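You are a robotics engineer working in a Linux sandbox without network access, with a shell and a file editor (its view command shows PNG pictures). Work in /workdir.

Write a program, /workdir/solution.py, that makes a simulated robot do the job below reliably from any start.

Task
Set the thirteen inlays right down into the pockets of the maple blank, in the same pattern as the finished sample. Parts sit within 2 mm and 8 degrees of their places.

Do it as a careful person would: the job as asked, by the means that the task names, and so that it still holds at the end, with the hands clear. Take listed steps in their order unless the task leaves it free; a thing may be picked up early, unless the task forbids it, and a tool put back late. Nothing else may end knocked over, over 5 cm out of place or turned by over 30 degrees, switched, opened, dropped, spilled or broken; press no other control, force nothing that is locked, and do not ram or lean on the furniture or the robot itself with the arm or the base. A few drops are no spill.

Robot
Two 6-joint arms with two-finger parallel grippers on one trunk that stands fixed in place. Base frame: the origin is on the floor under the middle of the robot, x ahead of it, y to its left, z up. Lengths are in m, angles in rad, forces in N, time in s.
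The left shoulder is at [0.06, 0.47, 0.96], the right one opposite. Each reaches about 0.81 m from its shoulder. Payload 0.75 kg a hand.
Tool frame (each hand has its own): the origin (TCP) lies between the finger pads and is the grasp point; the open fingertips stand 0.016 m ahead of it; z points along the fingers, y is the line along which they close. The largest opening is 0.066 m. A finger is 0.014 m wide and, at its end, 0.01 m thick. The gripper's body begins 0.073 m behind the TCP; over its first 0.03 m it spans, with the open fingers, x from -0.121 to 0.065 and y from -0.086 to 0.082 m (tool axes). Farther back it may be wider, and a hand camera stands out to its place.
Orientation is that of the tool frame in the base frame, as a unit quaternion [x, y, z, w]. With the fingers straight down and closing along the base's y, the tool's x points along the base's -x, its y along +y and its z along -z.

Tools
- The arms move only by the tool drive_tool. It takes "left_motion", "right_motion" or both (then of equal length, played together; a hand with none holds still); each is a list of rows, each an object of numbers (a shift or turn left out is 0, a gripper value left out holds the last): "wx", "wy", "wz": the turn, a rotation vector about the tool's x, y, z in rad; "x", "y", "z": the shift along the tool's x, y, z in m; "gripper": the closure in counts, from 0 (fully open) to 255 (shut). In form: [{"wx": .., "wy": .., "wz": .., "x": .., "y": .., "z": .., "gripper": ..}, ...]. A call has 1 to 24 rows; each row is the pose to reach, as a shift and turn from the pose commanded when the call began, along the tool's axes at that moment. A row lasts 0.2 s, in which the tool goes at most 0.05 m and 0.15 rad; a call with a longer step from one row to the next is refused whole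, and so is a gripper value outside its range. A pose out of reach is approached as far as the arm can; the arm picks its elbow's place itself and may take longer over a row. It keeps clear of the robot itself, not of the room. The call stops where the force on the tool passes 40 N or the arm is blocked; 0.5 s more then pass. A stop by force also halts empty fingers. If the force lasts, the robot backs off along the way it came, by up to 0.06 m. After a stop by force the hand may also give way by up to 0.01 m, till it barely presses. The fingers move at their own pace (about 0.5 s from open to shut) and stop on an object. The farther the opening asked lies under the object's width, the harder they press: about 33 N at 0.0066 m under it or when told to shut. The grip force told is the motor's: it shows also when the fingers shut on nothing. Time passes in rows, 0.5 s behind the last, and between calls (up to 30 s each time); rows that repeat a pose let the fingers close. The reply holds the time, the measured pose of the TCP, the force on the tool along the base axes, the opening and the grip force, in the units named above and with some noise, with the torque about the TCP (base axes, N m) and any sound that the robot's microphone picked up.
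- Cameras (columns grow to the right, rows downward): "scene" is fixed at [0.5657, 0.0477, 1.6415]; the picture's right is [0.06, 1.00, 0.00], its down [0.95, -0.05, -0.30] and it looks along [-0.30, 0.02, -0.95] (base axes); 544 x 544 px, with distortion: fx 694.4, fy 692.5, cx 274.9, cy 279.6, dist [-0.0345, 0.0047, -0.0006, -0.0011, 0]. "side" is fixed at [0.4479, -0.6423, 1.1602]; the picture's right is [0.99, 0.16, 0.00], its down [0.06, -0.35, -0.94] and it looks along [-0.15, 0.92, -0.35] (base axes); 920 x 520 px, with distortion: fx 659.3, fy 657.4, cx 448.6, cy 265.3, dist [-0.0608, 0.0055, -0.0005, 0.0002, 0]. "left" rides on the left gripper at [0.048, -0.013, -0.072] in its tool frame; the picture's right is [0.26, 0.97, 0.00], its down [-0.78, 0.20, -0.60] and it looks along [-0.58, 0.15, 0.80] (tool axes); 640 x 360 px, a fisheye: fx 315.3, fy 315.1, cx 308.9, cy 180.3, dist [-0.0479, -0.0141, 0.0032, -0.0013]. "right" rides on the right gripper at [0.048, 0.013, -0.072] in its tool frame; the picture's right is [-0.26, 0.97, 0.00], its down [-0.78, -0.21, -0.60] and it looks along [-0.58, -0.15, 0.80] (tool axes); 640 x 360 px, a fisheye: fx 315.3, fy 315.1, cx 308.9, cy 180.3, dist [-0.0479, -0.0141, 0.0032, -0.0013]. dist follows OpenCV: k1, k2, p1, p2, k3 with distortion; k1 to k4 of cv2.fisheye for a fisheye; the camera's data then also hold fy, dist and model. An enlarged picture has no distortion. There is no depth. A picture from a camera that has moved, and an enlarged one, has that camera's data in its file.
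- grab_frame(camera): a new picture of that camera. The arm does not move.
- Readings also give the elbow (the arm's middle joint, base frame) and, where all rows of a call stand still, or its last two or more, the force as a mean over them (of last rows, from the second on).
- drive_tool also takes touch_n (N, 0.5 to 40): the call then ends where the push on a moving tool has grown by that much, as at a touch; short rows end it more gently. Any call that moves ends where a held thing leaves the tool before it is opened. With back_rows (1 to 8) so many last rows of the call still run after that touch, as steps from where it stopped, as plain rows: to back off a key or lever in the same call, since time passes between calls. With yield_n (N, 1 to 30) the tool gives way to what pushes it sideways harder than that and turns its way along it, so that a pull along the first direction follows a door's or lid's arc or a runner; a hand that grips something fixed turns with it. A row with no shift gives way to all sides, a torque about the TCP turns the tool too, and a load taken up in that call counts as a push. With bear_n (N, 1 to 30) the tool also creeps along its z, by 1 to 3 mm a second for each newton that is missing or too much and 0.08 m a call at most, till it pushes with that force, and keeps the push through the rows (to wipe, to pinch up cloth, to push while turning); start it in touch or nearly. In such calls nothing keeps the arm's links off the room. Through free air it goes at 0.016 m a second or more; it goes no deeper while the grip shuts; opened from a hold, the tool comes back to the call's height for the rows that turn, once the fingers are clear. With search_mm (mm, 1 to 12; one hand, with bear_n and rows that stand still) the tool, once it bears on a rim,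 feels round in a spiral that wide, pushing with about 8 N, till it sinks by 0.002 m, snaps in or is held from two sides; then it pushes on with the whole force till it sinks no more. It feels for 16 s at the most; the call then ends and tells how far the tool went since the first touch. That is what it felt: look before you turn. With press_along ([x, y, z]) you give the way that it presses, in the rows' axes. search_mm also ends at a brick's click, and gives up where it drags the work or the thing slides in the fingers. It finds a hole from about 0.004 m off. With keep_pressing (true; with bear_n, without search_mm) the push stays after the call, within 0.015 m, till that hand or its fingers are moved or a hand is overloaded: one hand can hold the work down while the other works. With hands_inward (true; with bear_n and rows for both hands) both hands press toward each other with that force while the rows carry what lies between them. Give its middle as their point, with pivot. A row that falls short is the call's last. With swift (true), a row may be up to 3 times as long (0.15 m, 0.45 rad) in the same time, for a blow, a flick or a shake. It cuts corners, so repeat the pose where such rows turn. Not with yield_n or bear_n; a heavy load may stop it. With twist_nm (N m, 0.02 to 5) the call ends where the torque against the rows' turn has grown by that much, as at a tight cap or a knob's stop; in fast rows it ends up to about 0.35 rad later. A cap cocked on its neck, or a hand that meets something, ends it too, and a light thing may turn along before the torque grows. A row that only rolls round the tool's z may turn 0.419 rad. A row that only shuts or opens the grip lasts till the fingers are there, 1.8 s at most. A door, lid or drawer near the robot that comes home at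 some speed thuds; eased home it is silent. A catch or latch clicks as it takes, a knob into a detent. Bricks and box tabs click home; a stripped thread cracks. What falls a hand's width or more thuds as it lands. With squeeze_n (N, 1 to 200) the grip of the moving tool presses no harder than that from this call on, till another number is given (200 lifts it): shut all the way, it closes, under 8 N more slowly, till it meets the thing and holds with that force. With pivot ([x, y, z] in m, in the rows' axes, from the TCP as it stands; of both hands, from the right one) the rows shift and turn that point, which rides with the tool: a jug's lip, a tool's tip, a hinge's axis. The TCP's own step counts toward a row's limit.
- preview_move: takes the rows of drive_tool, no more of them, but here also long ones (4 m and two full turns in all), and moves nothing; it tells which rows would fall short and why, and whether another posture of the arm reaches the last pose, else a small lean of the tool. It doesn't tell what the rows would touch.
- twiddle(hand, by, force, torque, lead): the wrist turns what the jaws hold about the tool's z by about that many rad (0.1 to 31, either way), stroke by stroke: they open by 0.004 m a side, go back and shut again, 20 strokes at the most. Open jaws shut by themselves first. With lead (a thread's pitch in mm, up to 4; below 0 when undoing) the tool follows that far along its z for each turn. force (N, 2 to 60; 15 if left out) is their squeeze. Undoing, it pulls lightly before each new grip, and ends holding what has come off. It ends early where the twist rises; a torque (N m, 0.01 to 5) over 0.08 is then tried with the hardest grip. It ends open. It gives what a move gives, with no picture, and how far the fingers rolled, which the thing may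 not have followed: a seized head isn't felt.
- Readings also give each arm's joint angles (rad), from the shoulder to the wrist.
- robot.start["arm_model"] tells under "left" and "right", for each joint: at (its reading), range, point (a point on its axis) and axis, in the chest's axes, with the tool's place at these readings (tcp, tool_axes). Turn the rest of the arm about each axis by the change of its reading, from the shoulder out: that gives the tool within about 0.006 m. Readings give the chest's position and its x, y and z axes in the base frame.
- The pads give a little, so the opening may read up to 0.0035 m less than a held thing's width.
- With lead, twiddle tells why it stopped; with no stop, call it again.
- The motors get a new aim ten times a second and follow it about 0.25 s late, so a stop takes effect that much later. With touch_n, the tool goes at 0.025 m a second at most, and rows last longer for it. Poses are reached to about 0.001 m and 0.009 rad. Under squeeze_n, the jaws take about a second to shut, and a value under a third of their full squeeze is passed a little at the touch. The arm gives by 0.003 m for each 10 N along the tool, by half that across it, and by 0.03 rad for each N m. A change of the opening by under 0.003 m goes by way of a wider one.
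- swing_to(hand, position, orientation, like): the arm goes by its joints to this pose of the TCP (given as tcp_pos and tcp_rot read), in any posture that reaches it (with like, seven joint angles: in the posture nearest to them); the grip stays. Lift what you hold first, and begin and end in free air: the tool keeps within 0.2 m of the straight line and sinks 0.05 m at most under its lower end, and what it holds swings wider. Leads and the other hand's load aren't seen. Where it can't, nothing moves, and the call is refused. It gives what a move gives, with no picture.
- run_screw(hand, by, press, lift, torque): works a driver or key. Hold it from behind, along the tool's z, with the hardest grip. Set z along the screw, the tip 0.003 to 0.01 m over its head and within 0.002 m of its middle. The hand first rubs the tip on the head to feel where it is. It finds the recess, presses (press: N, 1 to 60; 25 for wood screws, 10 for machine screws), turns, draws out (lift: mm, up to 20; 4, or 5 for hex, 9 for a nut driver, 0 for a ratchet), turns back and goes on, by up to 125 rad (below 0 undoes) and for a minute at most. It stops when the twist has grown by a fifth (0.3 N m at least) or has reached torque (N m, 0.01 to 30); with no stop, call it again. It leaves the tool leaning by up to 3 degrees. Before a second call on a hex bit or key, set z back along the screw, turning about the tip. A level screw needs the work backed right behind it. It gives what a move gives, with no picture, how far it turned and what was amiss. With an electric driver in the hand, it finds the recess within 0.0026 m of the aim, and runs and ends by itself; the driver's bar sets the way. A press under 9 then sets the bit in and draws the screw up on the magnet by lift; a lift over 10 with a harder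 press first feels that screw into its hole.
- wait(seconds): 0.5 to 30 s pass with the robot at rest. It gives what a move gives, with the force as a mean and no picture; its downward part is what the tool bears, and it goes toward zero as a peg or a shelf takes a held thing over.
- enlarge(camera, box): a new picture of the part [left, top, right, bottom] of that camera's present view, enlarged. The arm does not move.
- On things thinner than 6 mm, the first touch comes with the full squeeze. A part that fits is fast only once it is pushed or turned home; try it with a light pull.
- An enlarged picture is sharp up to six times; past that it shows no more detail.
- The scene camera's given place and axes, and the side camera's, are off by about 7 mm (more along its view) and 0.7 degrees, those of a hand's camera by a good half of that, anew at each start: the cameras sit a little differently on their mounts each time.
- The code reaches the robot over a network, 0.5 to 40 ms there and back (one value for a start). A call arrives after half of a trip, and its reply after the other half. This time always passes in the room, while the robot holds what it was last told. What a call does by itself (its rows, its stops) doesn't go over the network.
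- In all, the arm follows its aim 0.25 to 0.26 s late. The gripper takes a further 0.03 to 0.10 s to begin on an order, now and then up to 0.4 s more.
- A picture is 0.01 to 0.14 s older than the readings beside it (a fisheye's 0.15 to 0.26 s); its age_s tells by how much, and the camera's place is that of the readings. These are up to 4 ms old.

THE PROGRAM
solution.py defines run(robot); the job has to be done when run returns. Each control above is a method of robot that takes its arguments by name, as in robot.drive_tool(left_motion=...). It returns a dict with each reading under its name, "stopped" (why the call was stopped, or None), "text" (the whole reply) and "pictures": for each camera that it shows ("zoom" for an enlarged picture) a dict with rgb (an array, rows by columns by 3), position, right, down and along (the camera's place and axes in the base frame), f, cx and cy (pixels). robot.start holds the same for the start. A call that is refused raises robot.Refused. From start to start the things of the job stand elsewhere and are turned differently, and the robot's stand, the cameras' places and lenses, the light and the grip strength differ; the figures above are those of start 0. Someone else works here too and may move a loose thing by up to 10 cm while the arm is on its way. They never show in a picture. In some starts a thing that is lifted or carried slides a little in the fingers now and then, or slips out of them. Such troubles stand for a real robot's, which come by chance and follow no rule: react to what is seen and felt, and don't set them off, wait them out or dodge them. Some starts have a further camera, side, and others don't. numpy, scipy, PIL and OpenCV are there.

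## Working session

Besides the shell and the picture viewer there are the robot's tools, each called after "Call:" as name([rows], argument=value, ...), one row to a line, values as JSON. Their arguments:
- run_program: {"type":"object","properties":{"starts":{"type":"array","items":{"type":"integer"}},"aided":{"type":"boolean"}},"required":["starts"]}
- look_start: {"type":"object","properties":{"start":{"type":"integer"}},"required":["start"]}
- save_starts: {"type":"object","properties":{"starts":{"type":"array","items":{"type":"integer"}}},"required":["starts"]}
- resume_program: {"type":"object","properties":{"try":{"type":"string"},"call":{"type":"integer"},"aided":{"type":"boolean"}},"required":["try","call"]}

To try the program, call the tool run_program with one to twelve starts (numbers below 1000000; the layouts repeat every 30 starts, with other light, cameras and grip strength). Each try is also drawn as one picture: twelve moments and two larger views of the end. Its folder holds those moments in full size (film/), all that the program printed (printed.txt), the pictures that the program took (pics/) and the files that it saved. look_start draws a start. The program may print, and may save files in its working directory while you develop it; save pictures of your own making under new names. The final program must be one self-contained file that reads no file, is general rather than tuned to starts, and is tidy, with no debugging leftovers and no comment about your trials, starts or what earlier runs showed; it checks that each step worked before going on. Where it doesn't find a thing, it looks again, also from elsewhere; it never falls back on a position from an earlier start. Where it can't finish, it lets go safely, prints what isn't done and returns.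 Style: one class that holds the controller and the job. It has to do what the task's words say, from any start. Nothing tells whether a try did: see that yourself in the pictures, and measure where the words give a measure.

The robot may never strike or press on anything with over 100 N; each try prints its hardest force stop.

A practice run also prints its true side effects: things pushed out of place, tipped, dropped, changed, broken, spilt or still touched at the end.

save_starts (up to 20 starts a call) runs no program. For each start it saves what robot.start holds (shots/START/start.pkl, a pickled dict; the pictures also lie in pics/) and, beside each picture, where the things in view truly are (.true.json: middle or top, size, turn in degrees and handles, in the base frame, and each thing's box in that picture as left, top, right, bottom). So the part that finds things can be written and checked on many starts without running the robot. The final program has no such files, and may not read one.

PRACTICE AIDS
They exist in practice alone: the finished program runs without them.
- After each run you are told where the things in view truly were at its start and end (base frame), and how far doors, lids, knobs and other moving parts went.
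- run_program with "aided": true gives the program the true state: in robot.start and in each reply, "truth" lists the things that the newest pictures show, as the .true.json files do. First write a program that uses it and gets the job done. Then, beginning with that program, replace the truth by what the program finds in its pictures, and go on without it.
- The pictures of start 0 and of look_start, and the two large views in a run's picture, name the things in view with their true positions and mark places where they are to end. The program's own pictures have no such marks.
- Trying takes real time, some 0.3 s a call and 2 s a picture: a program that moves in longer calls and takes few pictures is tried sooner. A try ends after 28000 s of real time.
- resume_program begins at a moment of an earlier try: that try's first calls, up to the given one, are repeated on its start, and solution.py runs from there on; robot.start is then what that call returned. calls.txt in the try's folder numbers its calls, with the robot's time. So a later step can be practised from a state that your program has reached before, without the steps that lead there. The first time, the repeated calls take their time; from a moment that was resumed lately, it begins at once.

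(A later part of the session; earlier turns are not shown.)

```bash
cd /workdir && sed -n 691,990p src/m_job.py; cat exp/devhead.py
```

```text
            self.set_fingers(arm, max(opening, arm.opening + 6 * MM))
            raise Mishap(f'the fingers did not close on the {name(inlay)} as they should')
        in_pads = twist(inverse(self.hand(arm)) @ inlay.pose @ plan.spin @ plan.grasp) * [1, 0, 1, 0, 1, 0]
        at = untwist(in_pads) @ inverse(plan.grasp)
        arm.held = Record(colour=inlay.colour, shape=inlay.shape, width=plan.width, at=at, gripped=at,
                          first=at)
        self.forget(inlay)
        self.withdraw(arm, 12 * MM)

    def refit_held(self, arm, picture):
        """Measures how the inlay sits in the fingers, where it may have slid or turned; returns whether it is seen."""
        held, hand = arm.held, self.hand(arm)
        variance = in_frame(scatter([1 * MM, 0.2 * MM, 1 * MM], [0.7 * DEG, 1.5 * DEG, 1.5 * DEG]), held.gripped[:3, :3])

        def worth(fit):
            return fit.merit - 0.9 * fit.count * np.linalg.norm(gap(hand @ held.gripped, fit.pose)[3:])

        fit = refit_inlay(picture, held, hand @ held.gripped, variance, 0)
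        if fit.support < 0.7 or np.linalg.norm(gap(hand @ held.gripped, fit.pose)[:3]) > 1.2 * MM:
            sight = unit((held.at[:3, 3] - arm.mount[:3, 3]) * [1, 0, 1])
            guesses = [hand @ moved(held.gripped, np.r_[sight * ahead * MM, 0, angle * DEG, 0])
                       for ahead in (0, 4, -4) for angle in (0, 10, -10, 22, -22)]
            slid = max((refit_inlay(picture, held, guess, 9 * variance, 7 * MM) for guess in guesses),
                       key=worth)
            if worth(slid) > worth(fit) + 0.1 * fit.count and slid.support > 0.6:
                fit, held.gripped = slid, inverse(hand) @ slid.pose
        if fit.support > 0.45:
            held.at = inverse(hand) @ fit.pose
        return fit.support > 0.45

    def best_delivery(self, arm, goals):
        """The cheapest way to bring the inlay, as it sits in the fingers now, to one of the goals."""
        held = arm.held
        grasp = Record(hands=inverse(held.at)[None], widths=np.array([held.width]))
        ways = self.deliveries(self.room(), arm, held.shape, grasp, goals)
        return Record(cost=ways.costs[0], end=ways.poses[0], goal=ways.goals[0])

    def let_go(self, arm):
        """Opens the fingers as far as there is room, and lifts the hand off."""
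        width, arm.held = max(arm.held.width, arm.opening), None
        self.set_fingers(arm, self.widest_opening(self.room(), self.hand(arm), width, np.array([3, 5, 8, 12]) * MM))
        self.withdraw(arm, 14 * MM)

    def set_down(self, arm, end=None):
        """Sets the held inlay down in that pose, or else wherever that is easy."""
        held = arm.held
        if end is None:
            way = self.best_delivery(arm, self.resting_places(self.room(), held.shape))
            end = way.end
            if np.isinf(way.cost):
                spot = self.resting_places(self.room(), held.shape)[0].at[:3, 3]
                end = leaning(spot, -np.arctan2(SHOULDERS[arm.side][1], spot[0]), 0.3) @ held.at
                end = laid(held.shape, end, self.floor_at(spot) + 3 * MM)
        floor, hand = lowest(held.shape, end), end @ inverse(held.at)
        self.travel(arm, shift(0, 0, 18 * MM) @ hand)
        self.refit_held(arm, self.look(arm, carry(self.hand(arm), held.at[:3, 3]), 0.06))
        hand = laid(held.shape, hand @ held.at, floor) @ inverse(held.at)
        self.settle(arm, shift(0, 0, 4 * MM) @ hand, 2 * MM)
        self.follow(arm, self.line(arm, shift(0, 0, -1 * MM) @ hand, 2 * MM), free=False)
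        self.let_go(arm)
        self.loose.append(Record(colour=held.colour, shape=held.shape, pose=end, support=1.0, resting=False))
        return self.loose[-1]

    def off_seat(self, arm, pocket):
        """How far the held inlay's lower face is from the pocket's floor."""
        return foot(self.hand(arm) @ arm.held.at) - foot(self.seat(pocket))

    def sight_pocket(self, arm, pocket, reach, clear=True):
        """Measures the blank and, if it is clear of that, the held inlay; returns how far it is from its seat."""
        held = arm.held
        picture = self.look(arm, carry(self.hand(arm), held.at[:3, 3]) - self.off_seat(arm, pocket) / 2, 0.115)
        if clear and not self.refit_held(arm, picture):
            raise Mishap(f'the {name(held)} is not seen in the fingers')
        block(picture, [(SOLIDS[held.shape], self.hand(arm) @ held.at)])
        self.require_blank(arm, picture, pocket, reach)
        return self.off_seat(arm, pocket)

    def require_blank(self, arm, picture, pocket, reach):
        if not any(self.fit_blank(arm, picture, pocket, span) for span in (reach, 3 * reach)):
            raise Mishap('the blank is not where it was')

    def hover(self, arm, pocket):
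        """Holds the inlay just over its pocket, and returns the hand's pose with the inlay seated.

        The inlay starts a little short, because the soft arm slides outward once it bears on the rim.
        """
        held = arm.held
        self.sight_pocket(arm, pocket, 5 * MM)
        way = self.best_delivery(arm, self.seat_goals(pocket))
        if way.cost > 12 or np.linalg.norm(gap(held.first, held.at)[3:]) > 14 * DEG:
            raise Mishap(f'the {name(held)} sits badly in the fingers')
        if np.linalg.norm(gap(self.hand(arm) @ held.at, way.end)[3:]) > 0.3:
            self.travel(arm, shift(0, 0, POCKET_DEPTH + 14 * MM) @ way.end @ inverse(held.at))
        entry = inverse(self.blank) @ way.end
        start = shift((POCKET_DEPTH + 3 * MM) * UP - SHORT * outward(arm.side, way.end))
        for _ in range(3):
            self.settle(arm, start @ self.blank @ entry @ inverse(held.at), 1.0 * MM, 1.5 * MM)
            self.sight_pocket(arm, pocket, 3 * MM)
            if np.linalg.norm(gap(self.hand(arm) @ held.at, start @ self.blank @ entry)[:2]) < 1.5 * MM:
                break
        return self.blank @ entry @ inverse(held.at)

    def work_in(self, arm, seated, sway):
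        """Lowers the held inlay onto its pocket while the waist sways it and the wrist twists it; then eases off."""
        away = outward(arm.side, seated)
        radius, path = (seated[:3, 3] - SHOULDERS[arm.side]) @ away, []
        for k, height in enumerate(np.r_[6.5, 5, np.linspace(4, 0.5, 16), 0, -1, -2, -2] * MM):
            joints = self.posture(arm, shift(height * UP - SHORT * np.clip((14 - k) / 10, 0, 1) * away) @ seated)
            size = np.clip(min(k - 1, 20 - k) / 2, 0, 1)
            joints[0] += size * sway / radius * np.sin(k * np.pi / 3)
            joints[5] += size * 3 * DEG * (1 if k % 4 < 2 else -1)
            path.append(joints)
        self.follow(arm, path, free=False)
        self.send(arm, [self.posture(arm, shift(0, 0, -2 * MM) @ self.hand(arm)) - SAG] * 2)
        arm.direction = np.zeros(6)
        self.doubt_blank(1 * MM, 0.3 * DEG)

    def insert(self, arm, pocket, end):
        """Brings the held inlay into its pocket and lets it go there."""
        held = arm.held
        self.travel(arm, shift(0, 0, POCKET_DEPTH + 14 * MM) @ end @ inverse(held.at))
        for attempt, sway in enumerate(np.array([1.8, 1.8, 2.5, 1.2, 2.5, 3.2]) * MM):
            self.work_in(arm, self.hover(arm, pocket), sway)
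            off = self.sight_pocket(arm, pocket, 4 * MM, clear=False)
            aside = np.linalg.norm(off[:2])
            if off[2] < 3 * MM and aside < 2.5 * MM or attempt and off[2] < 4 * MM and aside < 1 * MM:
                return self.let_go(arm)
            self.withdraw(arm, 14 * MM)
        raise Mishap(f'the {name(held)} does not go into its pocket')

    # ------------------------------------------------------------ checking the work

    def judge(self, picture, pocket):
        """How the right inlay sits in a pocket, by a picture in which the blank has been fitted."""
        seat, (colour, shape), bodies = self.seat(pocket), self.kind(pocket), picture.bodies
        picture.bodies = [(solid, at) for solid, at in bodies if np.linalg.norm(at[:3, 3] - seat[:3, 3]) > 5 * MM]
        picture.bodies += [(SOLIDS[POCKETS[k][0]], self.seat(k)) for k in self.done - {pocket}]
        variance = scatter([0.5 * MM, 0.5 * MM, 3 * MM], [5 * DEG, 5 * DEG, 2 * DEG])
        fit = refit_inlay(picture, Record(colour=colour, shape=shape), seat, variance, 3 * MM, BLANK_HEIGHT + 1 * MM)
        picture.bodies, off = bodies, gap(seat, fit.pose)
        if fit.support < 0.5 or fit.coloured < 0.5 or np.linalg.norm(off[:2]) > 2.5 * MM:
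            return OUT
        flush = off[2] < 1.5 * MM and np.linalg.norm(off[:2]) < 1 * MM and np.linalg.norm(off[3:]) < 5 * DEG
        return HOME if flush else PROUD

    def check(self, pockets, arm=None, heading=None):
        """Looks at neighbouring pockets, from where that arm is or else from this heading, and judges each."""
        middle = pockets[len(pockets) // 2]
        if arm:
            self.withdraw(arm, 12 * MM, opening=40 * MM)
            picture = self.look(arm, self.seat(middle)[:3, 3], 0.11)
        else:
            arm, picture = self.view(self.seat(middle)[:3, 3], 0.135, 0.12, heading=heading, lean=25 * DEG)
        block(picture, [(SOLIDS[POCKETS[k][0]], self.seat(k)) for k in pockets if k not in self.done])
        self.require_blank(arm, picture, middle, 4 * MM)
        return [self.judge(picture, k) for k in pockets]

    def press_home(self, pocket):
        """Presses on an inlay that stands proud of its pocket, with the shut fingertips; returns the arm."""
        top = carry(self.seat(pocket), THICKNESS / 2 * UP)
        hands = np.array([leaning(top, heading, lean) @ shift(-PAD_HALF_WIDTH * np.sign(lean), 0, 0)
                          for heading, lean in zip(HEADINGS, LEANS)])
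        maps = self.room(filled=[])
        costs = {side: self.rate(maps, arm, hands, np.zeros(len(hands)), 0) + 0.2 * arm.parked + 0.1 * HEADINGS ** 2
                 for side, arm in self.arms.items()}
        arm = self.arms[min(costs, key=lambda side: costs[side].min())]
        if np.isinf(costs[arm.side].min()):
            raise Mishap('no hand can press there')
        relative = inverse(self.blank) @ hands[costs[arm.side].argmin()]
        self.travel(arm, shift(0, 0, 16 * MM) @ self.blank @ relative, opening=0, squeeze_n=SQUEEZE)
        self.fit_blank(arm, self.look(arm, top, 0.14), pocket, 5 * MM)
        hand = shift(-SHORT * outward(arm.side, self.seat(pocket))) @ self.blank @ relative
        self.settle(arm, shift(0, 0, 8 * MM) @ hand, 1.5 * MM)
        path = [self.posture(arm, shift(0, 0, height * MM) @ hand) for height in np.r_[6:-5:-0.8, -5, -5]]
        for k, joints in enumerate(path[4:-2]):
            joints[5] += 2 * DEG * (1 if k % 4 < 2 else -1)
        self.follow(arm, path, free=False)
        self.doubt_blank(1 * MM, 0.3 * DEG)
        self.withdraw(arm, 14 * MM)
        return arm

    def confirm(self, pocket, verdict):
        """Looks again and presses, as need be, till an inlay is right down; otherwise it counts as loose again."""
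        self.done.discard(pocket)
        for heading in (0, 0.7, -0.7):
            if verdict == PROUD:
                verdict, = self.check([pocket], self.press_home(pocket))
            if verdict != HOME:
                verdict, = self.check([pocket], heading=heading)
            if verdict == HOME:
                return self.done.add(pocket)
            if verdict == OUT and heading:
                break
        colour, shape = self.kind(pocket)
        self.loose.append(Record(colour=colour, shape=shape, pose=shift(0, 0, 3 * MM) @ self.seat(pocket), support=0.4,
                                 resting=False))
        raise Mishap(f'the {colour} {shape} does not sit in its pocket')

    def review(self):
        """Looks over all the inlays that have been set, and sees to those that are no longer right down."""
        for group in ((0, 1, 2), (3, 4, 5), (6,), (7, 8, 9), (10, 11, 12)):
            pockets = [k for k in group if k in self.done and k not in self.reviewed]
            for pocket, verdict in zip(pockets, self.check(pockets, heading=0) if pockets else ()):
                if verdict != HOME:
                    self.failures[pocket] += 1
                    self.confirm(pocket, verdict)
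                self.reviewed.add(pocket)

    # ------------------------------------------------------------ the whole job

    def fill(self, pocket, inlay, plan):
        """Takes an inlay to its pocket, by way of a resting place where it has to be gripped anew."""
        for _ in range(4):
            inlay = self.inspect(inlay, plan, self.failures[pocket])
            plan = self.plan(inlay, pocket)
            if np.isinf(plan.cost):
                raise Mishap(f'the {name(inlay)} cannot be reached')
            self.pick(inlay, plan)
            if plan.goal.pocket is not None:
                self.reviewed.clear()
                self.insert(plan.arm, pocket, plan.end)
                return self.confirm(pocket, *self.check([pocket], plan.arm))
            inlay = self.set_down(plan.arm, plan.end)
        raise Mishap(f'the {name(inlay)} cannot be turned the right way')

    def free_hands(self):
        """Lifts the hands clear, and sets down what they still hold."""
        for arm in self.arms.values():
            if arm.held and arm.opening < 3 * MM:
                arm.held = None
            if not arm.parked and arm.command is not None:
                self.withdraw(arm, 20 * MM)
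            if arm.held:
                self.set_down(arm)

    def prepare(self):
        """Finds the blank, measures the arms against it, and reads the pattern."""
        self.find_blank()
        for arm in self.arms.values():
            self.calibrate(arm)
        if np.linalg.norm(gap(self.bench, self.blank)[:2]) < 25 * MM:
            self.bench = self.blank
        overview = self.learn_pattern()
        self.order_pockets()
        self.survey(overview)

    def advance(self):
        """Does the next step of the job; returns whether there was one."""
        if self.troubled:
            self.free_hands()
            if self.earlier:
                self.survey(self.overview())
            self.troubled = False
        if not self.earlier:
            self.prepare()
        if self.lacking() and not self.searches:
            self.search()
        task = self.next_task()
        if task:
            self.failures[task.pocket] += 1
            self.fill(task.pocket, task.inlay, task.plan)
            self.failures[task.pocket] -= 1
        elif self.open_pockets() and self.searches < MOST_SEARCHES:
            self.search()
        elif self.done - self.reviewed:
            self.review()
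        else:
            return False
        return True

    def note(self, trouble):
        print(f'Looking again: {trouble}.')

    def run(self):
        mishaps = 0
        while mishaps < (MOST_MISHAPS if self.earlier else 4):
            try:
                if not self.advance():
                    break
            except Mishap as trouble:
                self.note(trouble)
                mishaps, self.troubled = mishaps + 1, True
        self.leave()

    def leave(self):
        """Takes the hands away and tells how far the job has got."""
        for step in (self.free_hands, self.free_hands, self.park_both):
            try:
                step()
            except Mishap as trouble:
                self.note(trouble)
        missing = [f'{self.colours[k] or "the"} {POCKETS[k][0]} (pocket {k + 1} from the right)'
                   for k in range(len(POCKETS)) if k not in self.done]
        print('Not set: ' + ', '.join(missing) if missing else 'All thirteen inlays are set.')


def run(robot):
    InlaySetter(robot).run()
# ======================================================================= development hooks
import pickle, time, functools, traceback, os
np.set_printoptions(precision=4,suppress=True,linewidth=200)
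def show(six): return '[%s |%s]'%(' '.join('%.1f'%x for x in six[:3]*1000),' '.join('%.1f'%x for x in six[3:]/DEG))
def mm(v): return '(%s)'%' '.join('%.1f'%x for x in np.asarray(v)*1000)
CALLS=open('calls.pkl','wb'); LOG=open('log.txt','w'); G=Record(n=0,clock=0,calls=0,job=None,pic=None,reply=None)
def say(*a): print('%4d %5.0f'%(G.calls,G.clock),*a,file=LOG,flush=True)
def overlay(p,f,good=(0,255,0)):
    if not hasattr(p,'im') or not hasattr(f,'edges'): return
    for q,h in zip(project(p,carry(f.at,f.edges.points)),f.hits):
        if np.abs(q).max()<5000: cv2.circle(p.im,tuple(np.round(q*16).astype(int)),12,good if h>0.4 else (255,0,255),-1,cv2.LINE_AA,4)
    cv2.imwrite('v%03d.jpg'%p.n,p.im)
def keep(p,**more):
    G.n+=1; p.n=G.n; G.pic=p; j=G.job
    pickle.dump(dict(rgb=cv2.imencode('.png',p.rgb)[1],f=p.f,centre=p.centre,at=p.at,blank=j.blank,board=j.board,bench=j.bench,sample=j.sample,done=set(j.done),call=G.calls,**more),open('k%03d.pkl'%p.n,'wb'))
    p.im=np.clip(255*(p.rgb[:,:,::-1]/255.)**0.7,0,255).astype(np.uint8); cv2.imwrite('v%03d.jpg'%p.n,p.im)
def tilt_of(T): return np.degrees(np.arccos(min(1,abs(T[2,2]))))
def told(x): return '%s %s %s t%.0f y%.0f s%.2f'%(x.colour,x.shape,mm(x.pose[:3,3]),tilt_of(x.pose),np.degrees(np.arctan2(x.pose[1,0],x.pose[0,0])),x.support)
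class Spy:
    def __init__(s,robot): s.r=robot; s.start=robot.start; s.Refused=robot.Refused
    def __getattr__(s,name):
        def call(**k):
            r=getattr(s.r,name)(**k); G.calls+=1; G.clock=r.get('clock',G.clock); G.reply=r
            for side,arm in G.job.arms.items() if G.job else ():
                if side+'_joint angles' in r and (side+'_motion' in k or k.get('camera')==side or k.get('hand')==side):
                    import sys; fr=sys._getframe(1); names=[]
                    while fr and len(names)<4:
                        if fr.f_code.co_name not in ('new','send','follow','<genexpr>'): names.append(fr.f_code.co_name)
                        fr=fr.f_back
                    q=np.array(r[side+'_joint angles'])[[0,1,3,4,5,6]]*JOINT_SIGNS[side]
                    pickle.dump(dict(n=G.calls,t=G.clock,name=name,who=names,side=side,q=q,F=r[side+'_ft_force'],T=r[side+'_ft_torque'],o=r[side+'_opening'],rows=k.get(side+'_motion'),cmd0=arm.command,hand=moved(hand_at(side,q+G.job.state[arm.zeros]),G.job.state[arm.flex]),stopped=r.get('stopped')),CALLS); CALLS.flush()
            if r.get('stopped') or 'search_mm' in k:
                say('  !',name,r.get('stopped'),[l for l in r['text'].split('\n') if not l.startswith(('left','right','chest','clock','stopped'))])
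            elif name=='drive_tool':
                x=[l for l in r['text'].split('\n') if l.strip() and not l.startswith(('left','right','chest','clock','stopped'))]
                if x: say('  ~',x)
            return r
        return call
def after(owner,name):
    def deco(hook):
        old=owner[name] if isinstance(owner,dict) else getattr(owner,name)
        def new(*a,**k):
            out=old(*a,**k); hook(out,*a,**k); return out
        owner.__setitem__(name,new) if isinstance(owner,dict) else setattr(owner,name,new)
    return deco
J=InlaySetter
@after(J,'look')
def _(p,s,arm,target,width): keep(p,arm={k:v for k,v in vars(arm).items() if k!='lens'})
@after(J,'overview')
def _(p,s): keep(p,arm={}); say('overview pic',p.n)
@after(globals(),'fit_pose')
def _(f,p,*a,**k): G.fit=f
@after(globals(),'refit_inlay')
def _(f,p,inlay,guess,*a,**k): f.guess=guess; G.refits=getattr(G,'refits',[])[-20:]+[f]
@after(J,'find_own_fingertips')
def _(ok,s,arm): overlay(G.pic,G.fit); say('fingertips',arm.side,ok,'%.2f'%G.fit.support,show(gap(CAMERA_MOUNTS[arm.side],arm.mount)))
@after(J,'learn')
def _(o,s,arm,spot,surprise,information): G.surprise=surprise
@after(J,'fit_blank')
def _(ok,s,arm,p,pocket,*a,**k): overlay(p,G.fit,(255,255,0)); say('   blank pic',p.n,pocket,ok,'s%.2f n%d'%(G.fit.support,G.fit.count),show(G.surprise) if ok else '')
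@after(J,'calibrate')
def _(o,s,arm): say('calibrated',arm.side,s.state[arm.zeros]/DEG,'blank',s.state[24:])
@after(J,'read_sample')
def _(o,s,p): say('sample',p.n,''.join((c or '?')[0] for c in s.colours),None if s.sample is None else twist(s.sample)[[0,1,5]])
@after(J,'note_inlays')
def _(found,s,p,*a):
    for f in found: overlay(p,f); say('   found pic',p.n,told(f))
@after(J,'plan')
def _(p,s,inlay,pocket):
    say('plan',pocket,told(inlay),'cost %.1f'%p.cost,*((p.arm.side,'w%.0f'%(p.width*1e3),'slant %.0f>%.0f'%(slant(p.hand)/DEG,slant(p.end@p.grasp)/DEG),'roll %.0f'%np.degrees(np.arcsin(p.hand[2,1])),'seat' if p.goal.pocket is not None else 'rest %s t%.0f'%(mm(p.end[:3,3]),tilt_of(p.end))) if np.isfinite(p.cost) else ()))
_track=J.track
def track(s,arm,inlay,reach):
    try: _track(s,arm,inlay,reach)
    finally: f=G.refits[-1]; overlay(G.pic,f); say('   track pic',G.pic.n,'s%.2f c%.2f n%d'%(f.support,f.coloured,f.count),show(gap(f.guess,f.pose)),'z %.1f'%(f.pose[2,3]*1e3))
J.track=track
@after(J,'set_fingers')
def _(o,s,arm,opening,**k): say('   fingers %.1f -> %.1f'%(opening*1e3,arm.opening*1e3),'hand',mm(s.hand(arm)[:3,3]))
_held=J.refit_held
def refit_held(s,arm,p):
    before=arm.held.at; G.refits=[]; ok=_held(s,arm,p); H=s.hand(arm)@arm.held.at
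    f=min(G.refits,key=lambda f:np.abs(f.pose-H).max()); overlay(p,f)
    say('   held pic',p.n,ok,'s%.2f c%.2f n%d'%(f.support,f.coloured,f.count),'first' if f is G.refits[0] else 'SLID(%.2f)'%G.refits[0].support,show(gap(before,arm.held.at)),'o%.1f'%(arm.opening*1e3)); return ok
J.refit_held=refit_held
@after(J,'sight_pocket')
def _(off,s,arm,pocket,reach,clear=True): say('  off',mm(off),'tilt %.1f'%tilt_of(s.hand(arm)@arm.held.at),'q',arm.joints.round(2))
@after(J,'judge')
def _(ok,s,p,pocket): f=G.refits[-1]; overlay(p,f); say('  '+['HOME','PROUD','OUT'][ok],pocket,'pic',p.n,'s%.2f c%.2f n%d'%(f.support,f.coloured,f.count),show(gap(f.guess,f.pose)))
_work=J.work_in
def work_in(s,arm,seated,sway):
    a=outward(arm.side,seated); R=np.array([a,np.cross(UP,a),UP]); G.R=R; G.start=R@gap(seated,s.hand(arm))[:3]; G.sway=sway; _work(s,arm,seated,sway); G.working=(seated,R@gap(seated,s.hand(arm))[:3])
J.work_in=work_in
@after(J,'sight_pocket')
def _(off,s,arm,pocket,reach,clear=True):
    if not clear: say('  WORKED',arm.held.shape,'sl%.0f'%(slant(s.hand(arm))/DEG),'sway%.1f'%(G.sway*1e3),'from',mm(G.start),'kin',mm(G.working[1]),'seen',mm(G.R@off),'IN' if off[2]<3*MM else 'RIM')
@after(J,'press_home')
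def _(arm,s,pocket): say('  PRESSED',pocket,arm.side,'sl%.0f'%(slant(s.hand(arm))/DEG))
@after(J,'order_pockets')
def _(o,s): say('order',s.earlier)
@after(J,'assume_blank')
def _(o,s,at): say('assume blank',twist(at)[[0,1,5]])
@after(J,'survey')
def _(o,s,p): say('survey',len(s.loose),'lacking',s.lacking())
@after(J,'search')
def _(o,s): say('SEARCHED',len(s.loose),'lacking',s.lacking())
def note(s,trouble): say('MISHAP',trouble); print('M%d'%G.calls,trouble)
J.note=note
def run(robot):
    G.job=J(Spy(robot)); t0=time.process_time()
    try: G.job.run()
    except Exception: say(traceback.format_exc()); raise
    say('END cpu %.0f'%(time.process_time()-t0))
```

```bash
cd /workdir && ls -la exp runs | head -120; cat exp/ins.py; cat t22.py; cat mk.sh lg.sh
```

```text
exp:
total 76
drwxr-xr-x  2 agent agent 4096 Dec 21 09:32 .
drwxr-xr-x 10 agent agent 4096 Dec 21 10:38 ..
-rw-r--r--  1 agent agent 4068 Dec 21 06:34 base.py
-rw-r--r--  1 agent agent 7329 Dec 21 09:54 devhead.py
-rw-r--r--  1 agent agent 1541 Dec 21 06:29 e1.py
-rw-r--r--  1 agent agent  822 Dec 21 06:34 e2.py
-rw-r--r--  1 agent agent 1862 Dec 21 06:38 e3.py
-rw-r--r--  1 agent agent 2018 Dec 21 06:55 e4.py
-rw-r--r--  1 agent agent 3490 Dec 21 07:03 e5.py
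-rw-r--r--  1 agent agent 1172 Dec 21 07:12 e6.py
-rw-r--r--  1 agent agent 5108 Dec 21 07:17 e7.py
-rw-r--r--  1 agent agent 3645 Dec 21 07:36 e8.py
-rw-r--r--  1 agent agent 3177 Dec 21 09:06 ins.py
-rw-r--r--  1 agent agent   97 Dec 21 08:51 lim.py
-rw-r--r--  1 agent agent  608 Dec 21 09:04 model.py
-rw-r--r--  1 agent agent    1 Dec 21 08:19 none.py
-rw-r--r--  1 agent agent 1156 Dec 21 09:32 tip.py

runs:
total 304
drwxr-xr-x 45 agent agent  4096 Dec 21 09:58 .
drwxr-xr-x 10 agent agent  4096 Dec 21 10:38 ..
drwxr-xr-x  4 agent agent  4096 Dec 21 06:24 003_start0
drwxr-xr-x  4 agent agent  4096 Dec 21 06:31 004_start0
drwxr-xr-x  4 agent agent  4096 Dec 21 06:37 005_start0
drwxr-xr-x  4 agent agent  4096 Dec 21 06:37 005_start14
drwxr-xr-x  4 agent agent  4096 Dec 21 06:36 005_start7
drwxr-xr-x  4 agent agent  4096 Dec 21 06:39 006_start0
drwxr-xr-x  4 agent agent  4096 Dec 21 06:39 006_start30
drwxr-xr-x  4 agent agent  4096 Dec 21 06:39 006_start60
drwxr-xr-x  4 agent agent  4096 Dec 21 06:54 007_start0
drwxr-xr-x  4 agent agent  4096 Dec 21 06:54 007_start14
drwxr-xr-x  4 agent agent  4096 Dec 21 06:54 007_start7
drwxr-xr-x  4 agent agent  4096 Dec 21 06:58 008_start0
drwxr-xr-x  4 agent agent  4096 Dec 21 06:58 008_start14
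drwxr-xr-x  4 agent agent  4096 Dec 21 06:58 008_start7
drwxr-xr-x  4 agent agent  4096 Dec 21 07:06 009_start0
drwxr-xr-x  4 agent agent  4096 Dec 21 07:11 010_start0
drwxr-xr-x  4 agent agent  4096 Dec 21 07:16 011_start0
drwxr-xr-x  4 agent agent 12288 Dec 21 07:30 012_start0
drwxr-xr-x  4 agent agent  4096 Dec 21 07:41 013_start101
drwxr-xr-x  4 agent agent  4096 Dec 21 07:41 013_start103
drwxr-xr-x  4 agent agent  4096 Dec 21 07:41 013_start104
drwxr-xr-x  4 agent agent  4096 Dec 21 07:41 013_start105
drwxr-xr-x  4 agent agent  4096 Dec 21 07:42 013_start108
drwxr-xr-x  4 agent agent  4096 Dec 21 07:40 013_start116
drwxr-xr-x  4 agent agent  4096 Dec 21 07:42 013_start117
drwxr-xr-x  4 agent agent  4096 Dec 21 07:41 013_start119
drwxr-xr-x  4 agent agent  4096 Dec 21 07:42 013_start95
drwxr-xr-x  4 agent agent  4096 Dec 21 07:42 013_start98
drwxr-xr-x  4 agent agent 12288 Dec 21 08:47 014_start1
drwxr-xr-x  4 agent agent 12288 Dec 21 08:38 014_start17
drwxr-xr-x  4 agent agent  4096 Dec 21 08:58 015_start1
drwxr-xr-x  4 agent agent  4096 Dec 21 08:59 015_start12
drwxr-xr-x  4 agent agent  4096 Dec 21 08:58 015_start17
drwxr-xr-x  4 agent agent  4096 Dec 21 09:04 016_start0
drwxr-xr-x  4 agent agent 16384 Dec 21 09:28 017_start1
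drwxr-xr-x  4 agent agent 16384 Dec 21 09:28 017_start10
drwxr-xr-x  4 agent agent 12288 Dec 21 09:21 017_start17
drwxr-xr-x  4 agent agent  4096 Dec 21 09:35 018_start17
drwxr-xr-x  4 agent agent  4096 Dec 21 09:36 018_start47
drwxr-xr-x  4 agent agent 20480 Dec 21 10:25 019_start31
drwxr-xr-x  4 agent agent 20480 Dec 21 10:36 019_start33
drwxr-xr-x  4 agent agent 20480 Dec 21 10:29 019_start38
drwxr-xr-x  4 agent agent 20480 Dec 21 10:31 019_start45
RES=open('res.txt','w')
def twisting(s,arm,hands,amp):
    path=[s.posture(arm,h) for h in hands]; n=len(path)
    for k in range(n-2):
        path[k][5]+=amp*DEG*(1 if k%4<2 else -1)*min(1,(n-2-k)/4)
    return path
def insert(s,arm,pocket,end):
    held=arm.held; rng=np.random.default_rng(pocket+int(1e5*s.state[24])%1000)
    s.travel(arm, shift(0, 0, POCKET_DEPTH + 14 * MM) @ end @ inverse(held.at))
    s.sight_pocket(arm, pocket, 5 * MM)
    way = s.best_delivery(arm, [s.seat_goal(pocket)]); spin = inverse(way.goal.at) @ way.end
    def seat(z): return shift(0, 0, z*MM) @ s.blank @ SEATS[pocket] @ spin @ inverse(held.at)
    for trial in range(9):
        mode=trial%3; out=[held.shape,'%.0f'%(slant(s.hand(arm))/DEG),'mode%d'%mode]
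        for _ in range(3):
            s.settle(arm, seat(8), 1.0 * MM, 1.5 * MM)
            off=s.sight_pocket(arm, pocket, 3 * MM)
            if np.linalg.norm(off[:2]) < 1.5 * MM: break
        out+=['hover',mm(off)]
        def state(tag):
            kin=s.off_seat(arm,pocket); off=s.sight_pocket(arm,pocket,4*MM,clear=False)
            yaw=gap(seat(0),s.hand(arm))[3:]/DEG
            out.extend([tag,mm(off),'k%.1f'%(kin[2]*1e3),'r(%.1f %.1f %.1f)'%tuple(yaw),'F%.1f'%G.reply.get(arm.side+'_ft_force',[0,0,0])[2] if 0 else '']); return off
        if mode==0: s.follow(arm,s.line(arm,seat(-2),2*MM),free=False)
        else:
            zs=[4.2,3.6,3,2.4,1.8,1.2,.6,0,-.6,-1.2,-1.8,-2,-2] if mode==1 else [4.5,4,3.5,3.2,3,2.8,2.6,2.4,2.2,2,1.8,1.6,1.4,1,0,-1,-2,-2]
            s.follow(arm,s.line(arm,seat(5),2*MM)+twisting(s,arm,[seat(z) for z in zs],3),free=False)
        off=state('down')
        if off[2]>2.3*MM:
            if mode==0 and trial%2:
                s.feel_in(arm,2.5); out.append('SANK' if 0 else ''); off=state('search')
                cmd=arm.command; d=-hand_at(arm.side,cmd)[2,:3]
                r=s.robot.drive_tool(**{arm.side+'_motion':[dict(zip('xyz',(d*k*3*MM).tolist())) for k in (1,2,3,4)]},touch_n=2); s.take_readings(r)
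                out.append('touch:%s'%bool(r['stopped'])); arm.command=arm.joints
                s.send(arm,[s.posture(arm,shift(0,0,-2*MM)@s.hand(arm))-SAG]*2); arm.direction=np.zeros(6)
                b=s.off_seat(arm,pocket); s.withdraw(arm,9*MM); out+=['spring',mm(s.off_seat(arm,pocket)-b)]
            else:
                here=s.hand(arm); goal=seat(0); lat=np.r_[off[:2],0]; lat=unit(lat)*min(np.linalg.norm(lat),1.5*MM)
                hands=[shift(-lat*g+[0,0,z*MM])@goal for g,z in zip([0,.3,.6,.9,1.2,1.5,1.5,1.5,1.5,1.5,1.2,.8,.4,0,0,0],[2,2,2,2,2,2,2,1.5,1,.5,0,-.5,-1,-2,-2,-2])]
                path=twisting(s,arm,hands,3); d=arm.direction.copy()
                s.send(arm,[q-SAG+d*STICTION*[0,1,1,0,0,0]+np.sign(path[7]-path[0])*STICTION*[1,0,0,1,1,0]*(3<k<12) for k,q in enumerate(path)])
                off=state('rub')
        print(*out,file=RES,flush=True)
        if s.off_seat(arm,pocket)[2]<7*MM: s.withdraw(arm,10*MM)
        s.sight_pocket(arm,pocket,4*MM)
    _insert(s,arm,pocket,end)
_insert=J.insert; J.insert=insert
_open=J.open_pockets
J.open_pockets=lambda s: [k for k in _open(s) if k in (4,9,7,6,0) and s.failures[k]<1]
from dev import *
import re
def calls(run):
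    f=open(f'runs/{run}/calls.pkl','rb'); out={}
    while True:
        try: d=pickle.load(f); out.setdefault(d['n'],d)
        except Exception: return out
if __name__=='__main__':
  for run in sys.argv[1:]:
    C=calls(run)
    for l in open(f'runs/{run}/log.txt'):
        m=re.match(r'\s*(\d+).*WORKED (\w+) sl(\d+) sway(\S+) from \((.*?)\) kin \((.*?)\) seen \((.*?)\) (\w+)',l)
        if not m: continue
        n=int(m[1]); b,c=C[n-2],C[n-1]; a=C[max(k for k in C if k<n-2)]; o=outward(c['side'],c['hand']); R=np.array([o,np.cross(UP,o),UP])
        seen=np.array(m[7].split(),float); mid=seen-R@(c['hand'][:3,3]-b['hand'][:3,3])*1e3
        print(n,m[2][:3],m[3],m[4],'from',m[5],'| swept',mid.round(1),'| relaxed',seen,m[8],'dq',((b['q']-a['q'])*1e3).round().astype(int),'F',(R@(np.array(b['F'])-a['F'])).round())
#!/bin/bash
cd /workdir; (for f in src/*.py; do cat $f; echo; echo; done; [ -n "$1" ] && cat exp/devhead.py "$@") > solution.py
#!/bin/bash
# lg.sh RUN START FROM TO : compact log between calls
awk -v a=${3:-0} -v b=${4:-99999} '$1+0>=a && $1+0<=b' /workdir/runs/$(printf %03d $1)_start$2/log.txt | sed -e 's/ drive_tool stopped in row . (.* hand): it sank.*measured one/ SANK/' -e "s/'the [a-z]* tool went since the first touch: //" -e 's/ q \[.*//' -e 's/  */ /g' | cut -c1-200
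```

```bash
cd /workdir && for r in runs/01[5-8]*; do echo == $r; ls $r | grep -v -E '^(k|v)[0-9]' | tr '\n' ' '; echo; [ -f $r/res.txt ] && cut -c1-260 $r/res.txt | head -30; done
```

```text
== runs/015_start1
calls.pkl calls.txt film film.png log.txt pics printed.txt solution.py 
== runs/015_start12
calls.pkl calls.txt film film.png log.txt pics printed.txt solution.py 
== runs/015_start17
calls.pkl calls.txt film film.png log.txt pics printed.txt solution.py 
== runs/016_start0
calls.txt film film.png pics printed.txt solution.py 
== runs/017_start1
calls.pkl calls.txt film film.png log.txt pics printed.txt res.txt solution.py 
bar 42 mode0 hover (-0.7 1.1 8.1) down (0.8 2.9 6.1) k7.2 r(0.3 -0.6 0.3)  rub (1.1 1.7 5.7) k6.2 r(0.3 -0.8 0.3) 
bar 43 mode1 hover (-0.4 0.5 9.6) down (1.2 2.3 5.3) k5.0 r(-0.0 -0.8 0.6)  rub (1.9 0.7 5.1) k4.9 r(0.2 -0.7 -0.1) 
bar 43 mode2 hover (1.1 0.4 11.3) down (-0.6 0.4 0.3) k0.2 r(-0.5 -0.2 0.4) 
bar 43 mode0 hover (0.8 0.1 9.5) down (2.0 0.8 5.6) k5.6 r(0.2 -0.5 0.0)   search (-1.5 0.3 0.6) k0.7 r(-0.3 -1.0 1.1)  touch:True spring (0.3 1.1 13.0)
bar 45 mode1 hover (0.2 -0.4 10.0) down (1.1 4.4 5.5) k5.1 r(0.2 -0.7 0.4)  rub (2.0 3.6 5.7) k5.8 r(0.7 -0.8 -0.0) 
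bar 45 mode2 hover (0.5 -0.6 8.4) down (0.8 3.1 5.4) k4.8 r(-0.1 -0.7 0.7)  rub (1.3 1.7 5.9) k6.4 r(0.3 -0.7 0.0) 
bar 45 mode0 hover (0.3 0.5 8.6) down (0.8 0.9 5.5) k5.6 r(-0.0 -0.6 0.2)  rub (1.0 1.6 5.7) k5.8 r(0.4 -0.6 -0.1) 
bar 45 mode1 hover (-0.2 0.9 10.3) down (-1.4 0.4 0.7) k0.8 r(-0.2 -0.1 0.2) 
bar 45 mode2 hover (-0.8 -0.8 7.5) down (2.5 2.5 5.8) k5.9 r(0.4 -0.9 0.4)  rub (1.0 1.9 5.9) k5.9 r(0.2 -0.7 0.2) 
diamond 12 mode0 hover (0.5 -0.5 7.0) down (2.1 -1.4 4.6) k4.2 r(-0.3 -0.2 0.2)  rub (1.1 -1.0 4.4) k3.8 r(-0.5 -0.6 -0.4) 
diamond 13 mode1 hover (-0.3 -0.3 9.6) down (2.4 -1.4 5.3) k5.9 r(-0.8 -0.4 0.2)  rub (1.6 -1.1 4.9) k4.9 r(-0.5 -0.6 -0.6) 
diamond 12 mode2 hover (0.6 -0.6 9.4) down (4.5 -1.1 4.9) k4.8 r(-0.6 -0.7 0.3)  rub (2.5 -1.1 4.5) k4.3 r(-0.6 -0.6 -0.1) 
diamond 13 mode0 hover (0.3 -0.4 8.8) down (0.9 0.1 5.1) k5.8 r(-0.1 -0.0 0.2)   search (0.3 0.1 0.3) k0.8 r(-0.2 0.2 0.0)  touch:True spring (2.5 -1.3 15.2)
diamond 13 mode1 hover (-1.0 0.3 9.5) down (0.4 -0.1 0.0) k0.6 r(-0.2 0.1 0.2) 
diamond 12 mode2 hover (-0.5 -0.1 8.9) down (0.4 -0.1 -0.0) k0.2 r(-0.2 0.3 0.2) 
diamond 12 mode0 hover (0.6 -0.5 8.7) down (1.6 -0.3 4.5) k3.8 r(-0.7 -0.2 0.2)  rub (0.8 -1.2 9.7) k10.1 r(-0.5 -0.8 -0.5) 
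diamond 13 mode1 hover (-0.1 0.0 8.8) down (0.4 0.0 -0.5) k-0.8 r(-0.2 -0.1 0.2) 
diamond 12 mode2 hover (-0.7 -0.5 9.8) down (0.1 0.6 -0.5) k-1.0 r(-0.2 0.0 0.4) 
dot 18 mode0 hover (1.0 -0.5 9.0) down (2.3 -0.7 5.7) k5.8 r(-0.6 -0.4 -0.1)  rub (2.4 -1.4 5.5) k5.4 r(-0.5 -0.5 -0.2) 
dot 18 mode1 hover (-0.2 0.3 8.3) down (4.3 -1.6 5.6) k5.8 r(-0.5 -0.8 0.4)  rub (2.8 -1.7 6.1) k6.6 r(-0.5 -0.5 -0.4) 
dot 18 mode2 hover (0.1 -0.0 11.4) down (3.4 -1.6 5.1) k4.6 r(-0.7 -0.6 0.2)  rub (0.8 -0.5 5.2) k5.0 r(-0.5 -0.5 -0.4) 
dot 18 mode0 hover (0.5 -0.3 12.4) down (2.0 -1.2 5.0) k4.1 r(-0.4 -0.5 0.1)   search (1.0 -1.2 1.4) k1.6 r(-0.1 0.1 -0.3)  touch:True spring (2.6 -2.1 17.7)
dot 20 mode1 hover (-0.8 0.9 8.6) down (0.5 -0.7 1.1) k1.0 r(-0.3 0.4 0.3) 
dot 18 mode2 hover (0.5 -0.3 7.7) down (1.2 -0.6 3.2) k3.3 r(-0.5 -0.1 0.2)  rub (0.7 -1.0 0.9) k0.9 r(-0.3 -0.4 -0.1) 
dot 30 mode0 hover (-0.6 -0.6 9.8) down (1.0 -0.6 3.2) k3.1 r(-0.4 -0.4 -0.1)  rub (0.6 -0.5 1.3) k1.2 r(-0.3 -0.4 -0.4) 
dot 29 mode1 hover (0.5 -0.4 8.5) down (2.8 0.2 4.0) k3.9 r(-0.3 -0.5 0.3)  rub (2.4 -1.3 4.3) k4.1 r(-0.2 -0.7 -0.4) 
dot 29 mode2 hover (-0.7 0.4 9.1) down (2.6 -0.9 4.0) k4.0 r(-0.6 -0.2 0.4)  rub (0.6 -0.7 0.7) k0.1 r(-0.1 -0.1 -0.5) 
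lozenge 24 mode0 hover (0.6 -0.1 8.0) down (0.7 -0.1 4.8) k4.9 r(0.0 -0.0 -0.1)  rub (-0.3 -0.3 0.5) k0.3 r(-0.2 -0.1 -0.2) 
lozenge 23 mode1 hover (0.3 0.2 9.0) down (3.8 -1.6 5.9) k6.7 r(-0.8 -0.5 0.2)  rub (2.5 -1.8 5.0) k5.1 r(-0.6 -0.5 0.1) 
lozenge 24 mode2 hover (-0.6 -0.5 9.5) down (-0.4 -0.1 0.6) k0.6 r(-0.3 0.3 -0.0) 
== runs/017_start10
calls.pkl calls.txt film film.png log.txt pics printed.txt res.txt solution.py 
diamond 24 mode0 hover (-0.4 -0.4 7.2) down (0.7 -0.3 -0.8) k-1.0 r(0.0 0.3 0.1) 
diamond 24 mode1 hover (0.8 -0.1 8.0) down (3.3 -1.6 4.5) k5.0 r(-0.6 -0.9 0.1)  rub (1.6 -1.2 3.9) k3.6 r(-0.4 -0.7 -0.2) 
diamond 25 mode2 hover (0.4 -0.4 9.7) down (0.3 -0.2 -0.8) k-0.9 r(-0.3 0.0 0.2) 
diamond 24 mode0 hover (-0.8 -0.2 9.4) down (0.6 -0.4 1.2) k1.2 r(-0.0 -0.4 -0.1) 
diamond 24 mode1 hover (0.5 -0.7 9.3) down (5.4 -0.3 4.6) k5.0 r(-0.4 -0.8 0.4)  rub (4.3 -1.0 4.8) k5.2 r(-0.4 -0.5 -0.2) 
diamond 24 mode2 hover (0.1 -0.6 9.5) down (0.7 -0.6 -0.4) k0.3 r(-0.4 0.0 0.3) 
diamond 24 mode0 hover (-0.5 1.1 9.6) down (2.4 -0.5 4.8) k5.3 r(-0.4 -0.6 -0.1)  rub (2.6 -1.9 4.6) k4.8 r(-0.3 -0.4 -0.2) 
diamond 24 mode1 hover (0.3 -1.2 9.8) down (2.7 0.1 4.7) k5.1 r(-0.5 -0.4 0.4)  rub (0.1 -0.4 -0.4) k-0.2 r(0.1 -0.0 -0.3) 
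diamond 24 mode2 hover (-0.6 -0.4 8.6) down (4.0 -1.2 4.0) k3.5 r(-1.0 -0.6 0.4)  rub (0.8 -0.8 1.1) k1.4 r(-0.2 -0.5 -0.2) 
dot 30 mode0 hover (-0.2 -0.2 7.8) down (0.2 -0.3 5.1) k5.1 r(-0.0 -0.1 0.2)  rub (-0.9 0.2 0.3) k0.1 r(0.2 0.3 -0.1) 
dot 29 mode1 hover (-0.9 0.2 6.6) down (3.2 -1.5 6.0) k6.6 r(-0.2 -0.8 -0.3)  rub (2.7 -1.5 5.8) k6.0 r(-0.3 -1.0 -0.2) 
dot 30 mode2 hover (-0.4 -0.3 7.9) down (2.1 -0.2 5.1) k4.7 r(-0.3 -0.4 0.2)  rub (1.5 -1.3 5.8) k6.5 r(-0.2 -0.7 -0.6) 
dot 30 mode0 hover (-0.6 -0.6 10.3) down (1.3 -1.5 5.3) k5.3 r(-0.5 -0.6 -0.1)   search (-1.0 0.1 0.3) k0.2 r(-1.1 -1.6 0.6)  touch:True spring (3.7 -2.5 20.6)
dot 34 mode1 hover (0.9 -0.5 8.0) down (2.6 -2.2 5.4) k6.0 r(-0.5 -0.9 -0.1)  rub (1.8 -1.1 5.4) k5.7 r(-0.4 -0.7 -0.2) 
dot 31 mode2 hover (0.6 0.1 9.2) down (2.6 -0.5 4.9) k4.6 r(-0.2 -0.7 -0.3)  rub (-0.5 0.2 0.4) k0.5 r(0.0 -0.2 -0.5) 
dot 30 mode0 hover (0.0 -0.4 9.3) down (0.4 -0.2 4.7) k5.1 r(-0.1 -0.2 -0.2)  rub (-0.7 0.1 0.4) k0.6 r(0.1 0.1 -0.1) 
dot 30 mode1 hover (0.4 -0.3 8.6) down (-0.5 -0.2 0.2) k0.1 r(-0.1 0.2 -0.3) 
dot 30 mode2 hover (-0.0 -0.3 8.7) down (-0.2 -0.0 -0.2) k-0.8 r(-0.1 0.2 0.1) 
lozenge 30 mode0 hover (0.1 0.7 9.1) down (0.1 -0.6 0.9) k1.6 r(0.0 0.1 0.0) 
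lozenge 30 mode1 hover (-0.3 0.4 8.2) down (3.4 -0.1 4.9) k5.4 r(-0.6 -0.6 0.2)  rub (1.1 0.3 4.6) k5.0 r(-0.2 -0.5 -0.3) 
lozenge 31 mode2 hover (0.6 -0.1 8.9) down (-0.1 -0.2 0.7) k1.0 r(-0.5 0.2 0.4) 
lozenge 30 mode0 hover (0.7 -0.5 8.4) down (2.4 -0.3 5.0) k4.5 r(-0.5 -0.3 0.4)   search (11.8 1.8 5.2) k5.2 r(-1.3 -1.9 -0.2)  touch:True spring (2.8 -3.0 17.0)
lozenge 35 mode1 hover (-0.0 -0.0 9.7) down (3.5 -2.9 5.3) k5.7 r(-1.0 -0.6 0.2)  rub (2.7 -1.0 4.9) k4.4 r(-0.2 -0.4 -0.1) 
lozenge 31 mode2 hover (0.2 0.1 9.1) down (0.0 0.3 0.4) k0.4 r(-0.1 0.2 0.5) 
lozenge 30 mode0 hover (0.9 0.2 8.7) down (2.0 -0.2 5.3) k5.4 r(-0.2 -0.4 0.1)  rub (-0.6 -0.1 0.2) k-0.0 r(0.1 0.1 -0.2) 
lozenge 29 mode1 hover (-0.8 0.6 7.2) down (-0.3 0.1 0.1) k-0.5 r(0.1 0.2 0.3) 
lozenge 29 mode2 hover (0.1 0.1 7.4) down (0.1 -0.2 0.4) k0.4 r(-0.3 0.1 0.3) 
arrow 36 mode0 hover (-1.0 -0.1 7.3) down (0.7 3.4 5.1) k4.9 r(0.6 -0.1 -0.2)  rub (0.2 3.3 5.5) k5.5 r(0.8 -0.0 -0.5) 
arrow 37 mode1 hover (-0.4 1.2 8.7) down (3.8 3.8 5.2) k4.7 r(0.7 -0.7 -0.0)  rub (3.0 2.4 5.5) k5.6 r(0.6 -0.2 -0.3) 
arrow 37 mode2 hover (-0.1 1.1 5.8) down (-0.8 0.5 0.2) k0.7 r(-0.2 0.2 -0.0) 
== runs/017_start17
calls.pkl calls.txt film film.png log.txt pics printed.txt res.txt solution.py 
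bar 0 mode0 hover (-0.0 0.8 8.0) down (0.5 1.9 4.6) k4.8 r(0.2 -0.4 -0.0)  rub (0.4 -0.3 0.0) k0.3 r(0.0 -0.0 -0.2) 
bar 0 mode1 hover (-0.2 -0.1 7.1) down (0.1 -0.2 0.1) k-0.1 r(-0.2 -0.1 0.1) 
bar 1 mode2 hover (1.0 -0.4 9.5) down (-0.1 -0.1 0.1) k-0.0 r(0.1 0.0 0.2) 
bar 0 mode0 hover (0.9 0.9 9.5) down (-0.1 -0.3 0.6) k-0.5 r(-0.1 -0.3 -0.1) 
bar 0 mode1 hover (-0.6 -0.4 8.6) down (-0.2 -0.2 -0.9) k-1.6 r(-0.1 -0.1 0.0) 
bar 0 mode2 hover (0.1 0.2 9.6) down (0.4 -0.4 -0.1) k0.2 r(-0.0 0.3 -0.0) 
bar 0 mode0 hover (0.2 -0.1 7.3) down (2.6 0.4 4.7) k4.4 r(0.2 -0.4 -0.1)  rub (-0.3 -0.3 4.7) k4.6 r(0.1 -0.3 -0.3) 
bar 1 mode1 hover (-0.5 -0.2 7.1) down (0.7 -0.3 -0.2) k0.2 r(-0.2 -0.4 0.1) 
bar 1 mode2 hover (0.2 -0.1 8.1) down (-0.2 -0.2 -0.1) k0.1 r(0.2 0.3 -0.1) 
diamond 19 mode0 hover (0.1 -0.6 7.6) down (0.3 -0.5 -0.8) k-0.9 r(0.1 -0.3 0.1) 
diamond 18 mode1 hover (-0.1 -0.7 10.3) down (0.5 -0.1 -0.3) k0.5 r(-0.4 -0.1 0.2) 
diamond 18 mode2 hover (0.7 0.1 10.1) down (2.4 -2.0 4.0) k3.6 r(-0.9 -0.2 0.2)  rub (-0.2 0.0 -0.4) k-0.8 r(-0.1 -0.2 -0.2) 
diamond 18 mode0 hover (0.1 0.5 9.3) down (2.1 -0.9 4.0) k3.2 r(-0.6 -0.5 0.2)   search (0.4 -0.5 -0.8) k-0.9 r(-0.5 -0.2 0.7)  touch:True spring (1.3 -1.8 15.4)
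diamond 20 mode1 hover (0.6 0.9 8.6) down (4.0 -2.8 4.6) k4.6 r(-0.9 -0.5 0.5)  rub (3.6 -1.5 5.0) k5.3 r(-0.5 -0.6 0.0) 
diamond 19 mode2 hover (1.1 -0.3 9.2) down (0.4 0.1 0.7) k0.6 r(-0.0 -0.0 0.4) 
diamond 18 mode0 hover (-0.0 0.1 8.6) down (2.1 -1.3 4.2) k3.7 r(-0.4 -0.4 0.2)  rub (0.1 0.2 -0.3) k-0.1 r(0.0 -0.3 -0.2) 
diamond 19 mode1 hover (0.4 -0.3 9.0) down (4.0 -2.4 4.3) k4.1 r(-0.8 -0.9 0.1)  rub (1.2 -0.4 4.1) k3.8 r(0.0 -0.4 -0.4) 
diamond 18 mode2 hover (-0.4 -0.2 9.1) down (0.6 -0.1 1.1) k1.8 r(-0.2 0.1 0.4) 
dot 19 mode0 hover (0.3 0.3 7.7) down (0.1 0.3 1.0) k1.7 r(-0.3 -0.6 0.1) 
dot 18 mode1 hover (0.8 -0.1 8.7) down (0.3 0.1 0.7) k1.1 r(-0.1 -0.5 0.0) 
dot 18 mode2 hover (-0.5 -0.6 8.3) down (2.4 2.4 4.7) k4.8 r(0.6 -0.4 0.0)  rub (1.7 2.4 4.6) k4.4 r(0.6 -0.6 -0.2) 
dot 18 mode0 hover (1.2 -0.4 9.5) down (1.5 0.2 4.6) k5.0 r(0.3 -0.5 -0.1)   search (-0.3 -0.3 2.5) k3.6 r(0.5 -1.5 -0.3)  touch:True spring (3.7 3.1 17.5)
dot 21 mode1 hover (0.7 -0.7 8.5) down (0.2 2.3 4.5) k4.2 r(0.3 -0.4 0.4)  rub (-0.2 -0.1 0.8) k1.1 r(0.0 -0.2 0.1) 
dot 18 mode2 hover (-0.4 -0.8 6.3) down (3.1 3.8 4.6) k4.5 r(0.8 -0.6 0.1)  rub (2.8 1.8 4.6) k4.5 r(0.6 -0.5 -0.7) 
dot 18 mode0 hover (0.6 -0.7 8.2) down (0.6 0.4 4.1) k4.3 r(0.2 -0.5 0.1)  rub (-0.1 0.0 0.5) k0.6 r(-0.0 -0.2 -0.2) 
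dot 18 mode1 hover (-0.2 1.1 8.9) down (-0.1 -0.1 0.3) k0.2 r(-0.1 -0.2 0.2) 
dot 18 mode2 hover (0.3 0.2 9.8) down (-0.2 0.1 0.9) k1.6 r(-0.2 -0.3 0.5) 
lozenge 12 mode0 hover (-0.2 -0.2 5.9) down (0.3 0.6 4.5) k4.7 r(0.3 -0.0 0.1)  rub (0.0 -0.4 0.3) k-0.1 r(0.2 0.1 -0.3) 
lozenge 12 mode1 hover (0.2 0.1 7.6) down (-0.1 -0.1 0.5) k0.2 r(0.1 -0.2 0.2) 
lozenge 12 mode2 hover (-0.4 -0.2 9.3) down (1.4 4.0 4.7) k4.5 r(0.8 -0.5 0.1)  rub (1.0 1.8 4.6) k4.3 r(0.4 -0.1 -0.6) 
== runs/018_start17
calls.pkl calls.txt film film.png log.txt pics printed.txt solution.py 
== runs/018_start47
calls.pkl calls.txt film film.png log.txt pics printed.txt solution.py 
```

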